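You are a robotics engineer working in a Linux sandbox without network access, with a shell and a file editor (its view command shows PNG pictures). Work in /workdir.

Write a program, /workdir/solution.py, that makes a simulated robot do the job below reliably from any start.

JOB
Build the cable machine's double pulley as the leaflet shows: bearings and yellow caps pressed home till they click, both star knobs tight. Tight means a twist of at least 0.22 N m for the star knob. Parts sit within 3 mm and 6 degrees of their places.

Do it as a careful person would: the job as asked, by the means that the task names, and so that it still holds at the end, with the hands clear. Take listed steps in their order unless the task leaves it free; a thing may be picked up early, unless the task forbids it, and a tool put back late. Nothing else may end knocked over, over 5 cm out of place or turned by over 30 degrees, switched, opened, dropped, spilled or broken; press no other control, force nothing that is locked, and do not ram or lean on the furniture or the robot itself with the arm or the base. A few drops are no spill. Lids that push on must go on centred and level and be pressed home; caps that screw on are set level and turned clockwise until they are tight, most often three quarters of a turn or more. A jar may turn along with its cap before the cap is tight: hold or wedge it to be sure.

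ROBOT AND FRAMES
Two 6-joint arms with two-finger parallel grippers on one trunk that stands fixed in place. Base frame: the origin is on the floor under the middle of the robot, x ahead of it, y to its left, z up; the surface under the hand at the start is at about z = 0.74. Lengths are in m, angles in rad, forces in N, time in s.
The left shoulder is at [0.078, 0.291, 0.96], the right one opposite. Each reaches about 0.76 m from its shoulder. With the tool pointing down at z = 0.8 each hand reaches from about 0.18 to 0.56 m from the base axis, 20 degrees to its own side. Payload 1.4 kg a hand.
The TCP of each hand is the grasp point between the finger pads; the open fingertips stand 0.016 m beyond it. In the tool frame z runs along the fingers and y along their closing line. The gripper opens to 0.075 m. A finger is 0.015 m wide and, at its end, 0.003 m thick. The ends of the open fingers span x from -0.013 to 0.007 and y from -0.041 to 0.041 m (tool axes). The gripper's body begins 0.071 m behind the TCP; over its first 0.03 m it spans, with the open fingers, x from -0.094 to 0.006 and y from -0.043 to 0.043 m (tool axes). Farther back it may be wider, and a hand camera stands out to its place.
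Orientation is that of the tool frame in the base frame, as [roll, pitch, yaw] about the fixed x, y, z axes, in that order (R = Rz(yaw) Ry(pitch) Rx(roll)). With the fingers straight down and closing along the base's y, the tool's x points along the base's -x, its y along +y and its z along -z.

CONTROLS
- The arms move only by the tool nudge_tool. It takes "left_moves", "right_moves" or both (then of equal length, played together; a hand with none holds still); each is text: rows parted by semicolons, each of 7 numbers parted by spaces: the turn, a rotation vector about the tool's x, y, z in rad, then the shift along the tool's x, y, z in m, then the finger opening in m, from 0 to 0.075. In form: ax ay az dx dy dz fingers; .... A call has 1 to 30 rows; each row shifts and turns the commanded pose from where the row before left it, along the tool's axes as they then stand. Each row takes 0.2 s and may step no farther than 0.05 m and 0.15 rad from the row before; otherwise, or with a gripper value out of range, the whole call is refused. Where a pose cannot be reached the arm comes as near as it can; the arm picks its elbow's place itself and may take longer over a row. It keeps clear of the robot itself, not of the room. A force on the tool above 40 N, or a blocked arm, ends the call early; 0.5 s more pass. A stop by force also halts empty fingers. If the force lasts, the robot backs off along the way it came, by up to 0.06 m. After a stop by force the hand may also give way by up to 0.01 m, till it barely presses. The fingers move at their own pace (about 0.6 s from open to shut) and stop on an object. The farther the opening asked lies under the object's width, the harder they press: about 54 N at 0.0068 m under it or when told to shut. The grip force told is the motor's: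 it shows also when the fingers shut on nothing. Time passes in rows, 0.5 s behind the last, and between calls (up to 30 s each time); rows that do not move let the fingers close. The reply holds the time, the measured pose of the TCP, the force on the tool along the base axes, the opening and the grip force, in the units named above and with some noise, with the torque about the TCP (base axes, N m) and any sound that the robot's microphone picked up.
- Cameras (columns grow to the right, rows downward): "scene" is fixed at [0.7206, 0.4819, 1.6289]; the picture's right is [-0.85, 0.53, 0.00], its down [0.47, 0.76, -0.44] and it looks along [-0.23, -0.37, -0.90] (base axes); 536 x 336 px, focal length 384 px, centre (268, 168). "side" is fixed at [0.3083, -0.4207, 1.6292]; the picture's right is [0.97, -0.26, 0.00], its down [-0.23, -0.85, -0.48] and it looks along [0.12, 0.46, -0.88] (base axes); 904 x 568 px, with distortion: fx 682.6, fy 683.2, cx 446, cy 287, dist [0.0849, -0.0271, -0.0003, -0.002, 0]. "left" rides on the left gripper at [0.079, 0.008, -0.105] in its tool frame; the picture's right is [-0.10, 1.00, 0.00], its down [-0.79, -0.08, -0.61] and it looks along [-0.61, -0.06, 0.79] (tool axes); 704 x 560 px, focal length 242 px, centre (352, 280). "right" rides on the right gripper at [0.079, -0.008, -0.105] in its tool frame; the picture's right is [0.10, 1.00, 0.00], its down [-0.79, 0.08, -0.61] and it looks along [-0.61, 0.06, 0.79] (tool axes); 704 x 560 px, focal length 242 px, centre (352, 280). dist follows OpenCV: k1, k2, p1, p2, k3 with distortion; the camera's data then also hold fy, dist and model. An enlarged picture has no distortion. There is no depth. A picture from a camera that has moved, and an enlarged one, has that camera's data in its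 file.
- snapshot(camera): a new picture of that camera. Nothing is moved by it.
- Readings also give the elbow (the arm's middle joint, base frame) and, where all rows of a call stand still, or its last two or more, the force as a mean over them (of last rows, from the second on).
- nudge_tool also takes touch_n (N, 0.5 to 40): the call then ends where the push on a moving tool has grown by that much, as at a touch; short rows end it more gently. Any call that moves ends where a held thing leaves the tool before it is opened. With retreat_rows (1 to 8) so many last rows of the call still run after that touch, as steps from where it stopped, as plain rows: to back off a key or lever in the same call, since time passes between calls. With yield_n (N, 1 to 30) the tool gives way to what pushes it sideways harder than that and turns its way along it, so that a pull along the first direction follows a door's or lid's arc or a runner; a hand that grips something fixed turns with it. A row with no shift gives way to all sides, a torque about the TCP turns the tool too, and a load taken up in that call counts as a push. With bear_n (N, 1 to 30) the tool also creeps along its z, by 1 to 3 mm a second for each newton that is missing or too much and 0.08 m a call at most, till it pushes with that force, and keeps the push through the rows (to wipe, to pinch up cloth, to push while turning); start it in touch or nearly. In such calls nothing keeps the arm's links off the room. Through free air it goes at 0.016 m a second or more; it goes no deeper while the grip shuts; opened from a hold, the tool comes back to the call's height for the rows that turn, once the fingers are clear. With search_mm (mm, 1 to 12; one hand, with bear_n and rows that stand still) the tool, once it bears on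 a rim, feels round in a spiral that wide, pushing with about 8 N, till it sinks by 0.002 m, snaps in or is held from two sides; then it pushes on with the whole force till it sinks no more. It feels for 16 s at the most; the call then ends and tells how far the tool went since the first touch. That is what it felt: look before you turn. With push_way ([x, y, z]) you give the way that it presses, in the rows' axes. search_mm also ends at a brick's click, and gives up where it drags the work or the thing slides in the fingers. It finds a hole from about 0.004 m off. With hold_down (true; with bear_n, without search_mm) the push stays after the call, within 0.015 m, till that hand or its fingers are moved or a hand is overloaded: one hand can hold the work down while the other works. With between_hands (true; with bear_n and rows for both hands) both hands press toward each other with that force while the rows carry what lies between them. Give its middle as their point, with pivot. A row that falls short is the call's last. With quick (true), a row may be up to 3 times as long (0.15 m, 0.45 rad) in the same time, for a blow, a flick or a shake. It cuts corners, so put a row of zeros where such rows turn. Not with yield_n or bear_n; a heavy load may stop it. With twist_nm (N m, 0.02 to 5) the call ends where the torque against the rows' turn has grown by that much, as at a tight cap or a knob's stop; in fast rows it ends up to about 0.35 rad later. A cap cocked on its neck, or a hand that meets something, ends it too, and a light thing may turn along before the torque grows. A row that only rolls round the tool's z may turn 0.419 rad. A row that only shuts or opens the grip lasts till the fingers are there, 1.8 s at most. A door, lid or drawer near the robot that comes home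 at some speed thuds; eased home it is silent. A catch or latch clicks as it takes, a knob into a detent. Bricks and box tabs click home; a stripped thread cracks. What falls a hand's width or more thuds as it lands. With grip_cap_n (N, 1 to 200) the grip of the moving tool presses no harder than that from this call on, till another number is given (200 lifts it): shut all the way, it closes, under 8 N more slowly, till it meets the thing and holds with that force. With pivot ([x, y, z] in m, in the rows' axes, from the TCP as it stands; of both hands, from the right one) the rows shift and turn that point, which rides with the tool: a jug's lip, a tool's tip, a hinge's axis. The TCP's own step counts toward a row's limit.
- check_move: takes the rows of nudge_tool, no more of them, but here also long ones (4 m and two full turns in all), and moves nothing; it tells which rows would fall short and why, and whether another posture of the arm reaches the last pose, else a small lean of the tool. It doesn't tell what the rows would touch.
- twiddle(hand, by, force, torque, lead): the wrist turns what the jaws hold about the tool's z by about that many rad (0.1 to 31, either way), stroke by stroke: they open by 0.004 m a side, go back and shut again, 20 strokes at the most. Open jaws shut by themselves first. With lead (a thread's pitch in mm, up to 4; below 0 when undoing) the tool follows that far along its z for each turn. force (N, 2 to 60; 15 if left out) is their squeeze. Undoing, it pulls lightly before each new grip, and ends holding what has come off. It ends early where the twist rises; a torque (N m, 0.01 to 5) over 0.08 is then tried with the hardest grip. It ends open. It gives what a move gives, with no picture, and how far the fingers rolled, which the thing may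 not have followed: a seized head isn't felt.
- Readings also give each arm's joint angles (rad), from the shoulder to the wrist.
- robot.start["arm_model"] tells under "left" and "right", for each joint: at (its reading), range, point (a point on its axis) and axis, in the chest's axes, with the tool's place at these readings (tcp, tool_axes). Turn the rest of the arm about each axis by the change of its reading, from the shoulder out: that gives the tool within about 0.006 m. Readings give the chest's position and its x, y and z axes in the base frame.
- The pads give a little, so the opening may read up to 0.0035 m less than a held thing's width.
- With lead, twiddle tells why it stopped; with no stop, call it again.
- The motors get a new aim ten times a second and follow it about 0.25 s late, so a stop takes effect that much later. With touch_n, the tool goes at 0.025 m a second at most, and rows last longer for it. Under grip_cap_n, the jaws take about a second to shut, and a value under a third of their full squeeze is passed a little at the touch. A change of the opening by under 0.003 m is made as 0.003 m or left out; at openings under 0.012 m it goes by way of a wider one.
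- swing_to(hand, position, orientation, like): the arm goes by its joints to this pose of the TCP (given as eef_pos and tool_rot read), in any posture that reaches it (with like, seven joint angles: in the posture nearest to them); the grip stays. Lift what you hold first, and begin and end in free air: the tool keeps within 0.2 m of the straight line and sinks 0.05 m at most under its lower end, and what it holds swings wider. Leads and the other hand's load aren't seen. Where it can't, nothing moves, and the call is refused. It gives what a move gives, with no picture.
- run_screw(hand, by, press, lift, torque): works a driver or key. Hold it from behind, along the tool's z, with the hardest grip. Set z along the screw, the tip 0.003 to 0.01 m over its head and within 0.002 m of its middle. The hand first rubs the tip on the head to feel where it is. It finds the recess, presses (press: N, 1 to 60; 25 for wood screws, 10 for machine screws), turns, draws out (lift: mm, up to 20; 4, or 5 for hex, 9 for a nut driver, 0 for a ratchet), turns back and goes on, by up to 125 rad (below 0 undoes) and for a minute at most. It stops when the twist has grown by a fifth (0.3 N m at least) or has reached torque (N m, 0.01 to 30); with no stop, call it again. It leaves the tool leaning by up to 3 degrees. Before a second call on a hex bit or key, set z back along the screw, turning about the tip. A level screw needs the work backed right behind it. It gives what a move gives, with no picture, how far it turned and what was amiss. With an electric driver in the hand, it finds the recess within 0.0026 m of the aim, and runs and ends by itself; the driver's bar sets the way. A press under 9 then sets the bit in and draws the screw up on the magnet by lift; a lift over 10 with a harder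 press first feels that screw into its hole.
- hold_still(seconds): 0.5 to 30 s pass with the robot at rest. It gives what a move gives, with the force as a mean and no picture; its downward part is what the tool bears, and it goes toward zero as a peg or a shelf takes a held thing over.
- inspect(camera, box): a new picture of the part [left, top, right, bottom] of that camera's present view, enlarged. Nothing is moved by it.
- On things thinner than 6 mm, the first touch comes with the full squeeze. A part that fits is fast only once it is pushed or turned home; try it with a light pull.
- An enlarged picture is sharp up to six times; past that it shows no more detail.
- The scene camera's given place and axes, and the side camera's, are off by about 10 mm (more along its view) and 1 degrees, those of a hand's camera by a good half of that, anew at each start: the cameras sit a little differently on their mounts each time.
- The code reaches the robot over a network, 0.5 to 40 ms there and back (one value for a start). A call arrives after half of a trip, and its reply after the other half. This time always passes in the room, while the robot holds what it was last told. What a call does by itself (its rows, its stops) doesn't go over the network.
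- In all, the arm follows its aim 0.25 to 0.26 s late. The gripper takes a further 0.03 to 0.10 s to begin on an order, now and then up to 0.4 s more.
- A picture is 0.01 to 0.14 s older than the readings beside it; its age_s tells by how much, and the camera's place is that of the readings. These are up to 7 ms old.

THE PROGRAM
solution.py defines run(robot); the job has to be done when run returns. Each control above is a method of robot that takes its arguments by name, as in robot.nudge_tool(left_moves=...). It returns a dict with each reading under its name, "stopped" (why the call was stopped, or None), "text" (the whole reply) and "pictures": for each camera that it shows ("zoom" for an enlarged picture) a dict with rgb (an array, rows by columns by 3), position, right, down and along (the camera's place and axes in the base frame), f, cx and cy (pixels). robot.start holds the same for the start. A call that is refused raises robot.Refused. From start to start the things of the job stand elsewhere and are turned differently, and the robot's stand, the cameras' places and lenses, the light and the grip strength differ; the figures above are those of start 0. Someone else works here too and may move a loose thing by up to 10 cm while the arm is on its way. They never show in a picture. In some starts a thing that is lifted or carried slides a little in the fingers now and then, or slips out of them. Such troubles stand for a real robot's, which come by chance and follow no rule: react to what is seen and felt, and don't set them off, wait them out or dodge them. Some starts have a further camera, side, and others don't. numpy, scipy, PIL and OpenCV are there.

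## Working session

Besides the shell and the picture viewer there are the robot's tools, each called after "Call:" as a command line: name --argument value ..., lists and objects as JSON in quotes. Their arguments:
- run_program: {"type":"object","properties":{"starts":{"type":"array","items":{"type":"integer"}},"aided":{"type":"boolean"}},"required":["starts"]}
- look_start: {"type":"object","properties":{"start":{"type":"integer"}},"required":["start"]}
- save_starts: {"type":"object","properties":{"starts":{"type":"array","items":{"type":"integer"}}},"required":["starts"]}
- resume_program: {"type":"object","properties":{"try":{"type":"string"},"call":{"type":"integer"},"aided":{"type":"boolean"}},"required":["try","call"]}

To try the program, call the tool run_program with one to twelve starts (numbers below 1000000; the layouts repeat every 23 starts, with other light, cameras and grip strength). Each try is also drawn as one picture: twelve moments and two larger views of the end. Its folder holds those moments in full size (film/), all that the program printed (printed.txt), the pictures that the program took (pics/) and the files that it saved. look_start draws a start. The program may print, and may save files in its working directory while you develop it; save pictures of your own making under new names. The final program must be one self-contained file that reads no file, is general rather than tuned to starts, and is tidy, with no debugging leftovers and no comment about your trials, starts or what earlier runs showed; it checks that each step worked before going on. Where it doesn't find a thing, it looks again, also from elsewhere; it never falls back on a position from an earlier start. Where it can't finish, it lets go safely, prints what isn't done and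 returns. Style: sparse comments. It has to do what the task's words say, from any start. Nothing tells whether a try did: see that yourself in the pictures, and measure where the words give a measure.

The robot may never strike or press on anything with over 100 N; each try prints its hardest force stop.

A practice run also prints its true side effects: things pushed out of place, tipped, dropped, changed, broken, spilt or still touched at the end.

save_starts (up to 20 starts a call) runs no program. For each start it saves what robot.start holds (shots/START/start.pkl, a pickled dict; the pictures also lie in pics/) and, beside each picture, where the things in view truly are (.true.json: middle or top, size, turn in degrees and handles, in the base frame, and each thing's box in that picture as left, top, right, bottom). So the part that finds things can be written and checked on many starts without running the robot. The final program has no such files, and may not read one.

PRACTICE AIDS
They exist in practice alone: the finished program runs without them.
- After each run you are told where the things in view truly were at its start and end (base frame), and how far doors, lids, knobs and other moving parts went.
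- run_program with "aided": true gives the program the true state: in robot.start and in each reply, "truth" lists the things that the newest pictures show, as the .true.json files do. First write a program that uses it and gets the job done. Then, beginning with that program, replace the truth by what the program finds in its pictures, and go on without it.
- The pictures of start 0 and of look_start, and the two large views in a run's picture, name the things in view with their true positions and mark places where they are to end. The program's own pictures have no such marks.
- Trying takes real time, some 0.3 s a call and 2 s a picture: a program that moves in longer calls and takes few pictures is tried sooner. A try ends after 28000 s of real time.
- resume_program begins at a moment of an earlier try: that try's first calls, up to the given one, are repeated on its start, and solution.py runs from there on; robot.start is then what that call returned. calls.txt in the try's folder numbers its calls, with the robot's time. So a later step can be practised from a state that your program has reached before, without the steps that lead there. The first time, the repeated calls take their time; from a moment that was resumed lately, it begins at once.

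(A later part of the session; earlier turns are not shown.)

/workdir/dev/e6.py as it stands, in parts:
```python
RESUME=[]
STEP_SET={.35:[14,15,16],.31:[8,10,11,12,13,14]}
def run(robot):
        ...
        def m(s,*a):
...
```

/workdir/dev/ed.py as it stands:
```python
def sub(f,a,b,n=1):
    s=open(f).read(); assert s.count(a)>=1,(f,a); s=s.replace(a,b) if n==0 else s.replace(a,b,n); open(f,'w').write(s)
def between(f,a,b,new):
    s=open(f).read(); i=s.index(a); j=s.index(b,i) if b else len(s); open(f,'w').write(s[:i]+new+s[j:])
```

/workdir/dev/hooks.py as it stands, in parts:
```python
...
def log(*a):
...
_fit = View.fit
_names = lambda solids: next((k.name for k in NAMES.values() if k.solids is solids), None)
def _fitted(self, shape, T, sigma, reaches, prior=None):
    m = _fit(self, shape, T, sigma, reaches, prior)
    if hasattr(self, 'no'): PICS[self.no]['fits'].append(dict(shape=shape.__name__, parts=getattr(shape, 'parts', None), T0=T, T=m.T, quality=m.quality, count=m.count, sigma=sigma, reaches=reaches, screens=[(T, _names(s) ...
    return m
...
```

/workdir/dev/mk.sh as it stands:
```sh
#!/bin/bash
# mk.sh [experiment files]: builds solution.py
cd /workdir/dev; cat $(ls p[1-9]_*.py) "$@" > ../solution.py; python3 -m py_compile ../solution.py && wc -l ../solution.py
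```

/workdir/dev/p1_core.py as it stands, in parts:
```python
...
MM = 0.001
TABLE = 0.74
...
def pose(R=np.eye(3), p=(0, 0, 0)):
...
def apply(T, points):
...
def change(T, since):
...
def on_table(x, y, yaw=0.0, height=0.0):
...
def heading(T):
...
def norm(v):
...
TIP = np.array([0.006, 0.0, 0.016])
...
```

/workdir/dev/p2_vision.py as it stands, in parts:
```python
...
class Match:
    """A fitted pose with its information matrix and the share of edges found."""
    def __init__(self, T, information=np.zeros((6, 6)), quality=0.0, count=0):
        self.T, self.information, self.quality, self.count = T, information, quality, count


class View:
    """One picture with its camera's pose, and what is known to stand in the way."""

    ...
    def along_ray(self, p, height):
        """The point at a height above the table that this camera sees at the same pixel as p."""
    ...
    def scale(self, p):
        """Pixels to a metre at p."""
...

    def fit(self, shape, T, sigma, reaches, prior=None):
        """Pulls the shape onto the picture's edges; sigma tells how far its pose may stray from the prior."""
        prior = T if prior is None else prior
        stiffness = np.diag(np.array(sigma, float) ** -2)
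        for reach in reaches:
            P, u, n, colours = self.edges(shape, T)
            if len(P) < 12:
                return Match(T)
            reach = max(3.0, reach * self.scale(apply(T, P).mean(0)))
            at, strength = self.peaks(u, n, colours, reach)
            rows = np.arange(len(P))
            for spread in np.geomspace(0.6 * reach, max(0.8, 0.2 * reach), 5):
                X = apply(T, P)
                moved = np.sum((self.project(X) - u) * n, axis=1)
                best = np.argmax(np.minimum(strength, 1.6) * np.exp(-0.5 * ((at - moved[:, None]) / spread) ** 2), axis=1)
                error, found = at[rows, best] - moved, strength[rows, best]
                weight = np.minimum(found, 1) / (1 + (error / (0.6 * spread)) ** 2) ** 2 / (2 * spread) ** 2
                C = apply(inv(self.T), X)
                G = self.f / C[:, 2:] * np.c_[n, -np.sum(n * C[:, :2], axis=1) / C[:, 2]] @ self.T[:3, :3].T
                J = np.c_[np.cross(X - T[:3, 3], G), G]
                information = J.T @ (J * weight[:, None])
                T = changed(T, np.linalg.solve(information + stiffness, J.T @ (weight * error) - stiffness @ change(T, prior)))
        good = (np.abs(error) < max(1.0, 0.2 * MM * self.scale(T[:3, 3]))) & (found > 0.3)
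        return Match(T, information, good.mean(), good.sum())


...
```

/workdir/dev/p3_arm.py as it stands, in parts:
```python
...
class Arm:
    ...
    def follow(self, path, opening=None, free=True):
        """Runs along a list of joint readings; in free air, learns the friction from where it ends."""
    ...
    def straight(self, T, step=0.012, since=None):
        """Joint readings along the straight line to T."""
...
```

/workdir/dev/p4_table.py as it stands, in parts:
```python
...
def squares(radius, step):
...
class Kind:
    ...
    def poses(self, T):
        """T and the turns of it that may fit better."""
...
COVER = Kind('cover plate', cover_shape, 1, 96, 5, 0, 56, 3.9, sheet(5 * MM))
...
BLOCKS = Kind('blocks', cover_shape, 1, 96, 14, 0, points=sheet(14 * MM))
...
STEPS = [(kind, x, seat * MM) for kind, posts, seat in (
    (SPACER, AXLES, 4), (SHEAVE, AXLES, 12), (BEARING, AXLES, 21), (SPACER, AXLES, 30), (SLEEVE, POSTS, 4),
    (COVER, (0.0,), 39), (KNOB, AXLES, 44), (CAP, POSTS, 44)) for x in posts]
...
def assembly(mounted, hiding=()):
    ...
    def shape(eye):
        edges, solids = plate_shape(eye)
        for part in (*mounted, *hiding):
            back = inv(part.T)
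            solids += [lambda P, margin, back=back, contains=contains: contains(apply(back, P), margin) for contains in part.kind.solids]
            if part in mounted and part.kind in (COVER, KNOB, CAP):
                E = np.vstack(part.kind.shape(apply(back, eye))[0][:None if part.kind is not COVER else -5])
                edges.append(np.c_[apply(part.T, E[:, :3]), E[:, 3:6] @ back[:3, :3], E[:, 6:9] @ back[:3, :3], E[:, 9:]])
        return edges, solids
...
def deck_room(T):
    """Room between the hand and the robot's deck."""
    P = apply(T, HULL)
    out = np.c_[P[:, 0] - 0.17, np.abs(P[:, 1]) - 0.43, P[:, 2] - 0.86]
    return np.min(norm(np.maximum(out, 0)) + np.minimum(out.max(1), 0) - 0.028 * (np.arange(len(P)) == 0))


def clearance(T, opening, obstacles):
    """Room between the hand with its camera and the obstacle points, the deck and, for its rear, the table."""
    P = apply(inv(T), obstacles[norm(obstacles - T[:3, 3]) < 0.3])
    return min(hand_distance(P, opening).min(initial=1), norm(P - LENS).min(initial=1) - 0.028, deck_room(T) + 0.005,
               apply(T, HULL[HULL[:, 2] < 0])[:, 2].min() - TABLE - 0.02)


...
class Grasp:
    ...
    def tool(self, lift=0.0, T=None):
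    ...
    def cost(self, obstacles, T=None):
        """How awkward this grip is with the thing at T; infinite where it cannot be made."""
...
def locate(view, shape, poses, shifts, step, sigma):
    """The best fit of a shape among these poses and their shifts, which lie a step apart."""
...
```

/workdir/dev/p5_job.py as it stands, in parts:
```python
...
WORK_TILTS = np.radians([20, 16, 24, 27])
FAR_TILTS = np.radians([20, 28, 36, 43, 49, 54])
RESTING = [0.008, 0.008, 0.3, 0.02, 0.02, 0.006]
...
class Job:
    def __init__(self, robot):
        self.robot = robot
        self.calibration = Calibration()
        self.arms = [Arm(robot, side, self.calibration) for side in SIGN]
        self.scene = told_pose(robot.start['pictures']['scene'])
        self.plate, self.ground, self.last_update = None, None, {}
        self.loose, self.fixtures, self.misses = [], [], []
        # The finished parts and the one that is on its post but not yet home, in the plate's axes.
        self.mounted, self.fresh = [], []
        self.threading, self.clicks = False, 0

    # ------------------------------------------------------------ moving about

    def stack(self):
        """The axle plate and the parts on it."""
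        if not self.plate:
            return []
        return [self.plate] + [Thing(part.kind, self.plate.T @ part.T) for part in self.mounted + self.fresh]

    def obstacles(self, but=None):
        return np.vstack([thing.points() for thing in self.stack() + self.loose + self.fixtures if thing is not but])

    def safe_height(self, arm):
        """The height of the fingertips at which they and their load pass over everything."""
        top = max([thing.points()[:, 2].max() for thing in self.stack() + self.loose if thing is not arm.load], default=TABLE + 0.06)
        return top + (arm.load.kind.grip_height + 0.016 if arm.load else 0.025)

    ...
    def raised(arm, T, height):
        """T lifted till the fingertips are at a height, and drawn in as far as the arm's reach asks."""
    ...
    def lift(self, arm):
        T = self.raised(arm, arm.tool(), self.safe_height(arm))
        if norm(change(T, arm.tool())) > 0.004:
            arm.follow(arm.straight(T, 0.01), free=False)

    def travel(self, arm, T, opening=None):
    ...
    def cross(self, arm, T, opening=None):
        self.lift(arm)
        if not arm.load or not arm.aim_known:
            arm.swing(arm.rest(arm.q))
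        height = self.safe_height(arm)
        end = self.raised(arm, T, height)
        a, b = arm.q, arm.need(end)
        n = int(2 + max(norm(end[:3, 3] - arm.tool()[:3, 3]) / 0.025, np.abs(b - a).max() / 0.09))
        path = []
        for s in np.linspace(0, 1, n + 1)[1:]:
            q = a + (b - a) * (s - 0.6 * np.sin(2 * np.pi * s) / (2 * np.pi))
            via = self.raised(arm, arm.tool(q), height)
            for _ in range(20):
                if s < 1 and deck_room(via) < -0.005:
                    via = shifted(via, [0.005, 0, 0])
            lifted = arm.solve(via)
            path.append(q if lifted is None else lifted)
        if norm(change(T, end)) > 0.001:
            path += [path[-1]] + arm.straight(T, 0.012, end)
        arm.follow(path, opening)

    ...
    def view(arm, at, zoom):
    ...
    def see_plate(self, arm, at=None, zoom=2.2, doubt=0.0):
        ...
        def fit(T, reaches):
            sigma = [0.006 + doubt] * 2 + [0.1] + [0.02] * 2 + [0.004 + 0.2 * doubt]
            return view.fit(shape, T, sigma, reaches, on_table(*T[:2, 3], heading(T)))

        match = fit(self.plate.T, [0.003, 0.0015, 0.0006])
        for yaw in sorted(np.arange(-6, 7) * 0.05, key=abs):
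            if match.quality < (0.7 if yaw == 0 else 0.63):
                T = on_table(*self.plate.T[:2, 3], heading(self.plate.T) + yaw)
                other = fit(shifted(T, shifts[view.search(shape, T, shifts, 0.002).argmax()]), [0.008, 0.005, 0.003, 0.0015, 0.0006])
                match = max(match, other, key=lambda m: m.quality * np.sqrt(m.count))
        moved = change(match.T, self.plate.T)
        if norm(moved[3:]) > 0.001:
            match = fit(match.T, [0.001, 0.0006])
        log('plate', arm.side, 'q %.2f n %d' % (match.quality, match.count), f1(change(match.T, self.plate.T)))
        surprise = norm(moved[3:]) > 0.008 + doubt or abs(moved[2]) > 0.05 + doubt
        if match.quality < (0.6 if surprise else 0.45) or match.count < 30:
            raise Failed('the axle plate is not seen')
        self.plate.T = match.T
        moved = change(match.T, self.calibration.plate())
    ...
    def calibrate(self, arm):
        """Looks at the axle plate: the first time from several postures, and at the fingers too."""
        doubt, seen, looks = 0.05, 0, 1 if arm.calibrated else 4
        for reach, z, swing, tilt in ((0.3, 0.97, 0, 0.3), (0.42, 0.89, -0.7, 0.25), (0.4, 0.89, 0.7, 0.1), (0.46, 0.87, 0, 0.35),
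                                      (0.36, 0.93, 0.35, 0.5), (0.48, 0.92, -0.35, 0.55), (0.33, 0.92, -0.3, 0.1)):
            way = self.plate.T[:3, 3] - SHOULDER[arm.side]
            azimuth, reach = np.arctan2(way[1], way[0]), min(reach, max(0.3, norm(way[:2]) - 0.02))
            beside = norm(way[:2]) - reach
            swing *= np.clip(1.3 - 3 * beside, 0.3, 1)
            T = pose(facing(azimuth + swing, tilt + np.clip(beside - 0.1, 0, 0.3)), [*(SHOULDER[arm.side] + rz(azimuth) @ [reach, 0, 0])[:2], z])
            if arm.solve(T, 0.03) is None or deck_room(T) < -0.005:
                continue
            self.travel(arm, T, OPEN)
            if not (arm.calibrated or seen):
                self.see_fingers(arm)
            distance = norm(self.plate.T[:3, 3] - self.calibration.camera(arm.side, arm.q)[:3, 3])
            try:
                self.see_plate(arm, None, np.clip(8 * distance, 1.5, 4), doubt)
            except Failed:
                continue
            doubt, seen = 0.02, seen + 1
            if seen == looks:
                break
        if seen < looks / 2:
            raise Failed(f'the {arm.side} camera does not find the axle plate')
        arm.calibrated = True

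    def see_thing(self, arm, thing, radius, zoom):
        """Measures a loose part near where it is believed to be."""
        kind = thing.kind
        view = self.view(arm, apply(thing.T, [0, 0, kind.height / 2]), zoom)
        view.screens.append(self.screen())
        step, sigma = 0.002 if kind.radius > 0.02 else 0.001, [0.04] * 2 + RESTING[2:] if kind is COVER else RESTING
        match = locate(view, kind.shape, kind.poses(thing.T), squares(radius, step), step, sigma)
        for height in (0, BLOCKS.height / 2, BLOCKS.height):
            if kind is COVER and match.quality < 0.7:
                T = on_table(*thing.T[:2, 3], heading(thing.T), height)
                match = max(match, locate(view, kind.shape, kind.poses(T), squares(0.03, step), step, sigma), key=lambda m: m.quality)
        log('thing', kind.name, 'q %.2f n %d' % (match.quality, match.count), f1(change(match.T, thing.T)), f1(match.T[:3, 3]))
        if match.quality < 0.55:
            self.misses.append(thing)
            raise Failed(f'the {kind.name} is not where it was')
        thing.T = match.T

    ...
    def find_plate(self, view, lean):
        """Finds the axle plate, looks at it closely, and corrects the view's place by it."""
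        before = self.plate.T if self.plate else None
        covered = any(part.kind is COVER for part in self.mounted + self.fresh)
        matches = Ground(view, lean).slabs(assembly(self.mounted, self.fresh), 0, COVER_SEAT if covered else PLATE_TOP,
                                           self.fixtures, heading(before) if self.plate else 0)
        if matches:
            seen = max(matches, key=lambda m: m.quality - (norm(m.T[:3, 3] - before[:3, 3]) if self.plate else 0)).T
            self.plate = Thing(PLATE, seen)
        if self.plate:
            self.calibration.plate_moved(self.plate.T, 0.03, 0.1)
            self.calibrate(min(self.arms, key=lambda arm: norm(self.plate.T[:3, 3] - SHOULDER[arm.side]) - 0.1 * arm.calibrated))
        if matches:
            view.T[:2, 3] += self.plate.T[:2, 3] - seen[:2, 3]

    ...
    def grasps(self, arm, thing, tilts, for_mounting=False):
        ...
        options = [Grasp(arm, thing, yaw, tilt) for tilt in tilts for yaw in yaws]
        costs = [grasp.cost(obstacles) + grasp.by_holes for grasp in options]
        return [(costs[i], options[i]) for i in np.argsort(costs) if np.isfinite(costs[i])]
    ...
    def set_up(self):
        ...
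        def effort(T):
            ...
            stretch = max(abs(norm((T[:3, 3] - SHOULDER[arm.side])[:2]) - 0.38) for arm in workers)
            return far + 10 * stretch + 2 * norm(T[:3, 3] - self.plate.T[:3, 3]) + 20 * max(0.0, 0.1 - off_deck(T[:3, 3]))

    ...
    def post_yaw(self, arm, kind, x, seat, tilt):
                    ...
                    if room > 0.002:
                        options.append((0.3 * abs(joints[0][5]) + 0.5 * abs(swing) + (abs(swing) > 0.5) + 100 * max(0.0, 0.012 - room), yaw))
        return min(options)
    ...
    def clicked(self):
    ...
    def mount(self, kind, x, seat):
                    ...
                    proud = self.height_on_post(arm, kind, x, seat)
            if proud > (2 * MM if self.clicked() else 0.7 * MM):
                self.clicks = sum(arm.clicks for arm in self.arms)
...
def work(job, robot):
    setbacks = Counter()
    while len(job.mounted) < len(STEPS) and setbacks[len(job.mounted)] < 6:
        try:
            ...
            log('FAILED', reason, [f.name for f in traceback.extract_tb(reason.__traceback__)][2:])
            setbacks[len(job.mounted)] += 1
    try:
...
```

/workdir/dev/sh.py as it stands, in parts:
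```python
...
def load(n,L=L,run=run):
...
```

View /workdir/shots/5/pics/000_scene.png

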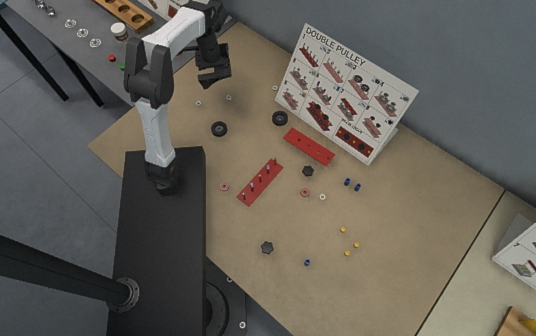

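```bash
cd /workdir/dev; python3 - <<'E'
from ed import *
# deck margins
sub('p4_table.py','deck_room(T) + 0.005,','deck_room(T),')
sub('p4_table.py','''    """Room between the hand and the robot's deck."""''','''    """Room between the hand and the zone round the robot's deck that it keeps out of."""''')
sub('p4_table.py','- 0.028 * (np.arange(len(P)) == 0))','- 0.028 * (np.arange(len(P)) == 0)) - 0.014')
sub('p5_job.py','deck_room(via) < -0.005','deck_room(via) < 0')
sub('p5_job.py','deck_room(T) < -0.005','deck_room(T) < 0.003')
sub('p5_job.py','20 * max(0.0, 0.1 - off_deck','20 * max(0.0, 0.13 - off_deck')
sub('p5_job.py','FAR_TILTS = np.radians([20, 28, 36, 43, 49, 54])','FAR_TILTS = np.radians([20, 28, 36, 43, 49, 54, 10, 0, -10, -20, -30])')
# carrying
sub('p5_job.py','''        return top + (arm.load.kind.grip_height + 0.016 if arm.load else 0.025)''','''        return top + 0.022 + (arm.load.kind.grip_height + 0.005 * arm.load.kind.weight if arm.load else 0.003)''')
sub('p5_job.py','''        T = self.raised(arm, arm.tool(), self.safe_height(arm))
        if norm(change(T, arm.tool())) > 0.004:
            arm.follow(arm.straight(T, 0.01), free=False)
''','''        height = self.safe_height(arm)
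        for allowed, extra in ((0.004, 0.0), (0.008, 0.008)):
            if apply(arm.tool(), TIP)[2] < height - allowed:
                arm.follow(arm.straight(self.raised(arm, arm.tool(), height + extra), 0.01), free=False)
''')
# see_thing
between('p5_job.py','''        for height in (0, BLOCKS.height / 2, BLOCKS.height):''','''        log('thing',''','''        for rise in (-0.007, 0.007, -0.014, 0.014) if kind is COVER else (-0.005, 0.005, -0.01):
            if match.quality < 0.75:
                T = pose(thing.T[:3, :3], view.along_ray(thing.T[:3, 3], thing.T[2, 3] - TABLE + rise))
                other = locate(view, kind.shape, kind.poses(T), squares(radius + abs(rise), step), step, sigma)
                match = max(match, other, key=lambda m: m.quality * np.sqrt(m.count))
''')
# slack
sub('p2_vision.py','def fit(self, shape, T, sigma, reaches, prior=None):','def fit(self, shape, T, sigma, reaches, prior=None, slack=0.2 * MM):')
sub('p2_vision.py','max(1.0, 0.2 * MM * self.scale(T[:3, 3]))','max(1.0, slack * self.scale(T[:3, 3]))')
sub('hooks.py','def _fitted(self, shape, T, sigma, reaches, prior=None):\n    m = _fit(self, shape, T, sigma, reaches, prior)','def _fitted(self, shape, T, sigma, reaches, prior=None, slack=0.2 * MM):\n    m = _fit(self, shape, T, sigma, reaches, prior, slack)')
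sub('p5_job.py','''            return view.fit(shape, T, sigma, reaches, on_table(*T[:2, 3], heading(T)))''','''            return view.fit(shape, T, sigma, reaches, on_table(*T[:2, 3], heading(T)), 0.5 * MM if self.covered() else 0.2 * MM)''')
sub('p5_job.py','''    def obstacles(self, but=None):''','''    def covered(self):
        return any(part.kind is COVER for part in self.mounted + self.fresh)

    def obstacles(self, but=None):''')
sub('p5_job.py','''        covered = any(part.kind is COVER for part in self.mounted + self.fresh)
''','')
sub('p5_job.py','COVER_SEAT if covered else','COVER_SEAT if self.covered() else')
sub('p4_table.py','''[:None if part.kind is not COVER else -5])
''','''[:-5 if part.kind is COVER else None])[::1 if part.kind is COVER else 4]
''')
# pivots
sub('p5_job.py','''                match = max(match, other, key=lambda m: m.quality * np.sqrt(m.count))
        log('load\'''','''                if other.merit() > match.merit() * (1.15 if pivot else 1):
                    match = other
        log('load\'''')
sub('p2_vision.py','''        self.T, self.information, self.quality, self.count = T, information, quality, count
''','''        self.T, self.information, self.quality, self.count = T, information, quality, count

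    def merit(self):
        return self.quality * np.sqrt(self.count)
''')
sub('p5_job.py','key=lambda m: m.quality * np.sqrt(m.count)','key=Match.merit',0)
# variety
sub('p5_job.py','''        self.threading, self.clicks = False, 0

''','''        self.threading, self.clicks = False, 0
        self.setbacks, self.random = Counter(), np.random.default_rng(0)

    def whim(self):
        """A random cost that makes a step be tried in other ways after it has failed."""
        return self.random.uniform(0, min(1.0, 0.4 * self.setbacks[len(self.mounted)]))

''')
sub('p5_job.py','grasp.cost(obstacles) + grasp.by_holes for','grasp.cost(obstacles) + grasp.by_holes + self.whim() for')
sub('p5_job.py','''                        options.append((0.3 * abs(joints[0][5]) + 0.5 * abs(swing) + (abs(swing) > 0.5) + 100 * max(0.0, 0.012 - room), yaw))''','''                        cost = 0.3 * abs(joints[0][5]) + 0.5 * abs(swing) + (abs(swing) > 0.5) + 100 * max(0.0, 0.012 - room)
                        options.append((cost + 0.5 * self.whim(), yaw))''')
sub('p5_job.py','''    setbacks = Counter()
    while len(job.mounted) < len(STEPS) and setbacks[len(job.mounted)] < 6:''','''    while len(job.mounted) < len(STEPS) and job.setbacks[len(job.mounted)] < 6:''')
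sub('p5_job.py','            setbacks[len(job.mounted)] += 1','            job.setbacks[len(job.mounted)] += 1')
sub('e6.py','STEP_SET={.35:[14,15,16],.31:[8,10,11,12,13,14]}','STEP_SET={}')
E
grep -n "mounted cap\|press\|mounted bearing" ../runs/016_start0/out.txt | cut -c1-150; grep -n "thing\|FAILED" ../runs/016_start7/out.txt | cut -c1-170 | head -50
```

```text
185:266/56 mounted bearing q 0.56 n 57 [-0.1 -0.7 2.3] [-0.6 1.0 1000.0]
187:272/57 press 8 [2.1 2.6 -2.9] [ 1.3 -2.3 10.4] False
188:273/57 press 15 [3.4 4.4 -4.7] [ 1.1 -1.7 15.9] False
190:274/57 press 21 [4.5 7.1 -7.9] [ 1.3 -0.2 24.1] True
192:277/58 mounted bearing q 0.56 n 58 [-0.0 -0.2 0.1] [-0.7 -1.2 1000.0]
213:318/66 mounted bearing q 0.53 n 49 [-0.1 0.4 2.0] [2.9 -3.0 1000.0]
215:327/67 press 8 [1.6 1.8 -2.2] [ 1.9 -1.8  9.4] False
216:328/67 press 15 [2.1 3.2 -3.8] [ 0.7 -1.7 16.7] False
218:329/67 press 21 [3.8 6.1 -6.9] [ 0.1 -1.5 24. ] True
220:332/68 mounted bearing q 0.64 n 58 [-0.1 0.5 0.5] [0.6 0.7 1000.0]
714:1125/166 mounted cap q 0.39 n 32 [-0.1 -0.2 2.2] [-1.1 0.2 1000.0]
731:1181/174 mounted cap q 0.97 n 73 [-0.0 -0.0 2.5] [-1.9 5.1 1000.0]
733:1189/175 press 8 [2.0 0.4 -1.8] [ 0.  -0.2  9.7] False
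735:1190/175 press 15 [3.8 2.3 -4.4] [ 0.7 -1.4 16.2] True
737:1193/176 mounted cap q 0.92 n 69 [-0.1 0.4 1.5] [-1.9 5.0 1000.0]
767:1249/187 mounted cap q 0.61 n 48 [-0.0 0.1 2.8] [-3.9 -3.9 1000.0]
769:1268/188 press 8 [-0.9 -0.3 -0.2] [ 0.  -0.2  8.9] False
770:1269/188 press 15 [-3.1 -0.1 -1.3] [ 0.8  0.7 16.9] False
772:1270/188 press 21 [-5.6 1.1 -4.7] [ 0.3  0.6 23.1] True
774:1273/189 mounted cap q 0.53 n 41 [0.0 -0.1 1.6] [-3.9 -2.6 1000.0]
795:1318/198 mounted cap q 0.82 n 68 [-0.0 -0.1 1.8] [1.1 0.4 1000.0]
797:1327/199 press 8 [-1.5 0.4 -0.3] [0.5 0.2 9.5] False
799:1328/199 press 15 [-3.2 0.6 -2.6] [-0.1  0.3 16. ] True
801:1331/200 mounted cap q 0.72 n 57 [0.0 -0.1 0.9] [-1.2 -0.3 1000.0]
42:53/10 thing sleeve q 0.18 n 20 [0.0 0.1 -0.0 22.6 0.0 0.2] [517.5 -44.0 740.2]
43:53/10 FAILED the sleeve is not where it was ['m', 'mount', 'fetch', 'pick', 'measure', 'see_thing']
72:72/13 thing sleeve q 0.13 n 15 [-0.0 0.2 -0.0 23.9 28.6 -0.4] [524.8 -46.3 739.6]
73:72/13 FAILED the sleeve is not where it was ['m', 'mount', 'fetch', 'pick', 'measure', 'see_thing']
113:142/26 thing sleeve q 0.84 n 94 [-4.3 -0.7 69.4 0.7 -1.2 -3.3] [514.5 -330.6 736.7]
114:144/27 thing sleeve q 0.93 n 104 [-6.8 0.4 109.5 0.5 -0.3 -0.8] [515.1 -330.9 735.9]
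133:175/34 thing sleeve q 0.82 n 92 [-3.1 -0.3 -97.1 -0.5 1.5 -5.3] [654.9 -327.7 734.7]
134:177/35 thing sleeve q 0.92 n 103 [-6.3 1.3 43.8 1.3 -1.0 -1.3] [656.3 -328.8 733.5]
152:214/41 thing cover plate q 0.78 n 197 [0.2 -9.4 28.6 -4.1 15.2 0.6] [681.2 160.0 754.6]
153:216/42 thing cover plate q 0.78 n 199 [3.3 1.4 -1.2 -1.4 -1.5 -0.3] [679.8 158.5 754.3]
159:236/43 thing cover plate q 0.92 n 197 [18.4 16.2 3.5 -0.6 2.3 -0.3] [438.6 502.2 739.7]
160:238/44 thing cover plate q 0.86 n 179 [4.0 -3.0 1.5 0.1 -0.3 0.6] [438.7 501.9 740.2]
177:275/50 thing star knob q 0.75 n 83 [1.5 -0.1 21.7 -2.8 6.0 -1.3] [479.0 81.1 738.7]
178:277/51 thing star knob q 0.92 n 104 [0.2 0.5 0.8 0.1 -0.3 -0.5] [479.1 80.8 738.1]
357:557/71 thing star knob q 0.48 n 54 [0.2 -0.4 45.2 -3.9 -0.5 0.8] [466.7 -216.3 740.8]
358:557/71 FAILED the star knob is not where it was ['m', 'mount', 'fetch', 'pick', 'measure', 'see_thing']
386:599/77 thing star knob q 0.21 n 24 [-0.3 0.1 -165.1 14.6 -3.9 -0.7] [725.4 329.9 739.3]
387:599/77 FAILED the star knob is not where it was ['m', 'mount', 'fetch', 'bring', 'carry', 'pick', 'measure', 'see_thing']
416:644/83 thing star knob q 0.05 n 6 [-0.1 -0.2 -398.5 30.5 -30.7 0.1] [496.3 -199.0 740.1]
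417:644/83 FAILED the star knob is not where it was ['m', 'mount', 'fetch', 'pick', 'measure', 'see_thing']
447:699/90 FAILED no star knob can be fetched ['m', 'mount', 'fetch']
469:714/93 thing star knob q 0.71 n 79 [-1.0 1.4 30.8 -1.2 1.6 -4.0] [471.2 -214.7 736.0]
470:716/94 thing star knob q 0.92 n 104 [-2.2 1.0 -3.2 1.1 -0.0 -0.4] [472.3 -214.7 735.6]
485:746/100 FAILED the axle plate is not seen ['m', 'mount', 'height_on_post', 'see_mounted', 'see_plate']
506:764/103 FAILED the axle plate is not seen ['m', 'mount', 'see_mounted', 'see_plate']
```

```bash
cd /workdir/dev; python3 - <<'E'
from ed import *
sub('p5_job.py','if proud > (2 * MM if self.clicked() else 0.7 * MM):','if proud > (2.5 * MM if self.clicked() else 0.5 * MM):')
E
./mk.sh hooks.py e6.py; cat t4.py | head -40
```

```text
1930 ../solution.py
from lib import *
import traceback
exec(open('t3.py').read().split('runs=')[0].replace('from lib import *',''))
VERB[0]=1
class R:
    start=pickle.load(open('/workdir/shots/%s/start.pkl'%sys.argv[1][-1],'rb'))
job=Job(R);job.views=lambda: iter([load(sys.argv[1])]);job.calibrate=lambda a:None
t=time.time();job.survey();print(time.time()-t,[(t.kind.name,f1(t.T[:2,3])) for t in job.loose+job.fixtures])
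job.plate.T=on_table(.35,0,-1.57);job.loose=[t for t in job.loose if norm(t.T[:2,3]-[.35,0])>.12]
for x in AXLES: 
    a,*r=job.best_stroke(x);print(a.side,np.degrees(r),time.time()-t)
print(len(list(job.free_places(job.plate,np.radians(np.arange(0,180,15)),.022))),time.time()-t)
job.mounted=[Thing(k,pose(p=(x,0,z))) for k,x,z in STEPS];e,s=assembly(job.mounted)(np.array([.1,.1,.3]));print(np.vstack(e).shape,len(s))
```

```bash
cd /workdir/dev; ls ../runs | tail -20; head -20 t3.py; python3 t4.py 016_start5 2>&1 | tail -8; python3 -m pyflakes ../solution.py 2>&1 | head
```

```text
009_start2
010_start0
010_start2
011_start0
012_start0
012_start2
012_start5
012_start7
013_start0
014_start0
014_start2
014_start7
014_start8
015_start2
016_start0
016_start2
016_start5
016_start7
017_start5
018_start5
from lib import *
def load(run):
    L=pickle.load(open(f'/workdir/runs/{run}/log.pkl','rb'))
    if run.startswith('012'):
        v0,_=pic(run,0,L);rgb=cv2.resize(v0.rgb,None,fx=3,fy=3,interpolation=cv2.INTER_CUBIC);c=(v0.centre+.5)*3
        for n in range(1,7):
            v,_=pic(run,n,L);k=3*v0.f/v.f;cv2.warpAffine(np.ascontiguousarray(v.rgb),np.c_[k*np.eye(2),c-.5-k*v.centre],rgb.shape[1::-1],rgb,borderMode=cv2.BORDER_TRANSPARENT)
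        return View(dict(rgb=rgb,f=3*v0.f,cx=c[0],cy=c[1]),v0.T)
    return pic(run,0,L)[0]
runs=[os.path.basename(r) for a in sys.argv[2:] for r in sorted(glob.glob(f'/workdir/runs/{a}*'))];VERB[0]=int(sys.argv[1]);ims=[]
for run in runs:
    v=load(run);t=time.time();g=Ground(v)
    truth=pickle.load(open(f'/workdir/runs/{run}/truth.pkl','rb'))
    K=g.plates({PLATE:0,COVER:.014},[]);Lf=sum((g.leaflet(k) for k in K if k.kind is COVER),[])
    F=g.small_things({k:k.count for k in KINDS.values()},K+Lf)
    off=[min((T[:2,3]-f.T[:2,3] for n,T in truth if n==f.kind.name),key=norm) for f in K if f.kind is PLATE];off=off[0] if off else 0
    print(run,'t %.1f'%(time.time()-t),'leaflet',len(Lf),'|'.join(k.name.split()[0][:4]+' '+' '.join('%.0f'%(1e3*min(norm(T[:2,3]-f.T[:2,3]-off) for n,T in truth if n==k.name)) for f in F+K if f.kind is k)+' MISSING'*(sum(f.kind is k for f in F+K)<k.count) for k in KINDS.values()))
    im=v.rgb[:,:,::-1].copy()
    for f in F+K+Lf: draw(v,f.kind.shape,f.T,im=im)
    cv2.imwrite(f'/tmp/{run}.png',im)
   cand spacer [255.0 704.4] r 0.33 q 0.85 n 84
   cand spacer [138.7 687.1] r 0.32 q 0.96 n 94
SURVEY 0 {}
13.18697452545166 [('cover plate', '[532.7 458.5]'), ('sheave', '[215.4 563.4]'), ('sheave', '[442.7 590.8]'), ('sleeve', '[471.7 53.0]'), ('sleeve', '[673.9 286.2]'), ('sleeve', '[642.4 308.7]'), ('cap', '[601.2 148.2]'), ('cap', '[635.2 95.9]'), ('cap', '[601.2 72.2]'), ('star knob', '[516.2 361.9]'), ('star knob', '[354.2 108.6]'), ('bearing', '[226.5 333.2]'), ('bearing', '[496.7 288.0]'), ('spacer', '[138.7 687.1]'), ('spacer', '[553.6 266.5]'), ('spacer', '[437.6 736.0]'), ('spacer', '[255.0 704.4]'), ('leaflet', '[576.1 532.6]')]
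left [   6.     -151.7714   38.2286] 13.397960662841797
right [  6.     -68.2351 121.7649] 13.614245176315308
1222 14.216599702835083
(801, 12) 26
python3.13: No module named pyflakes
```

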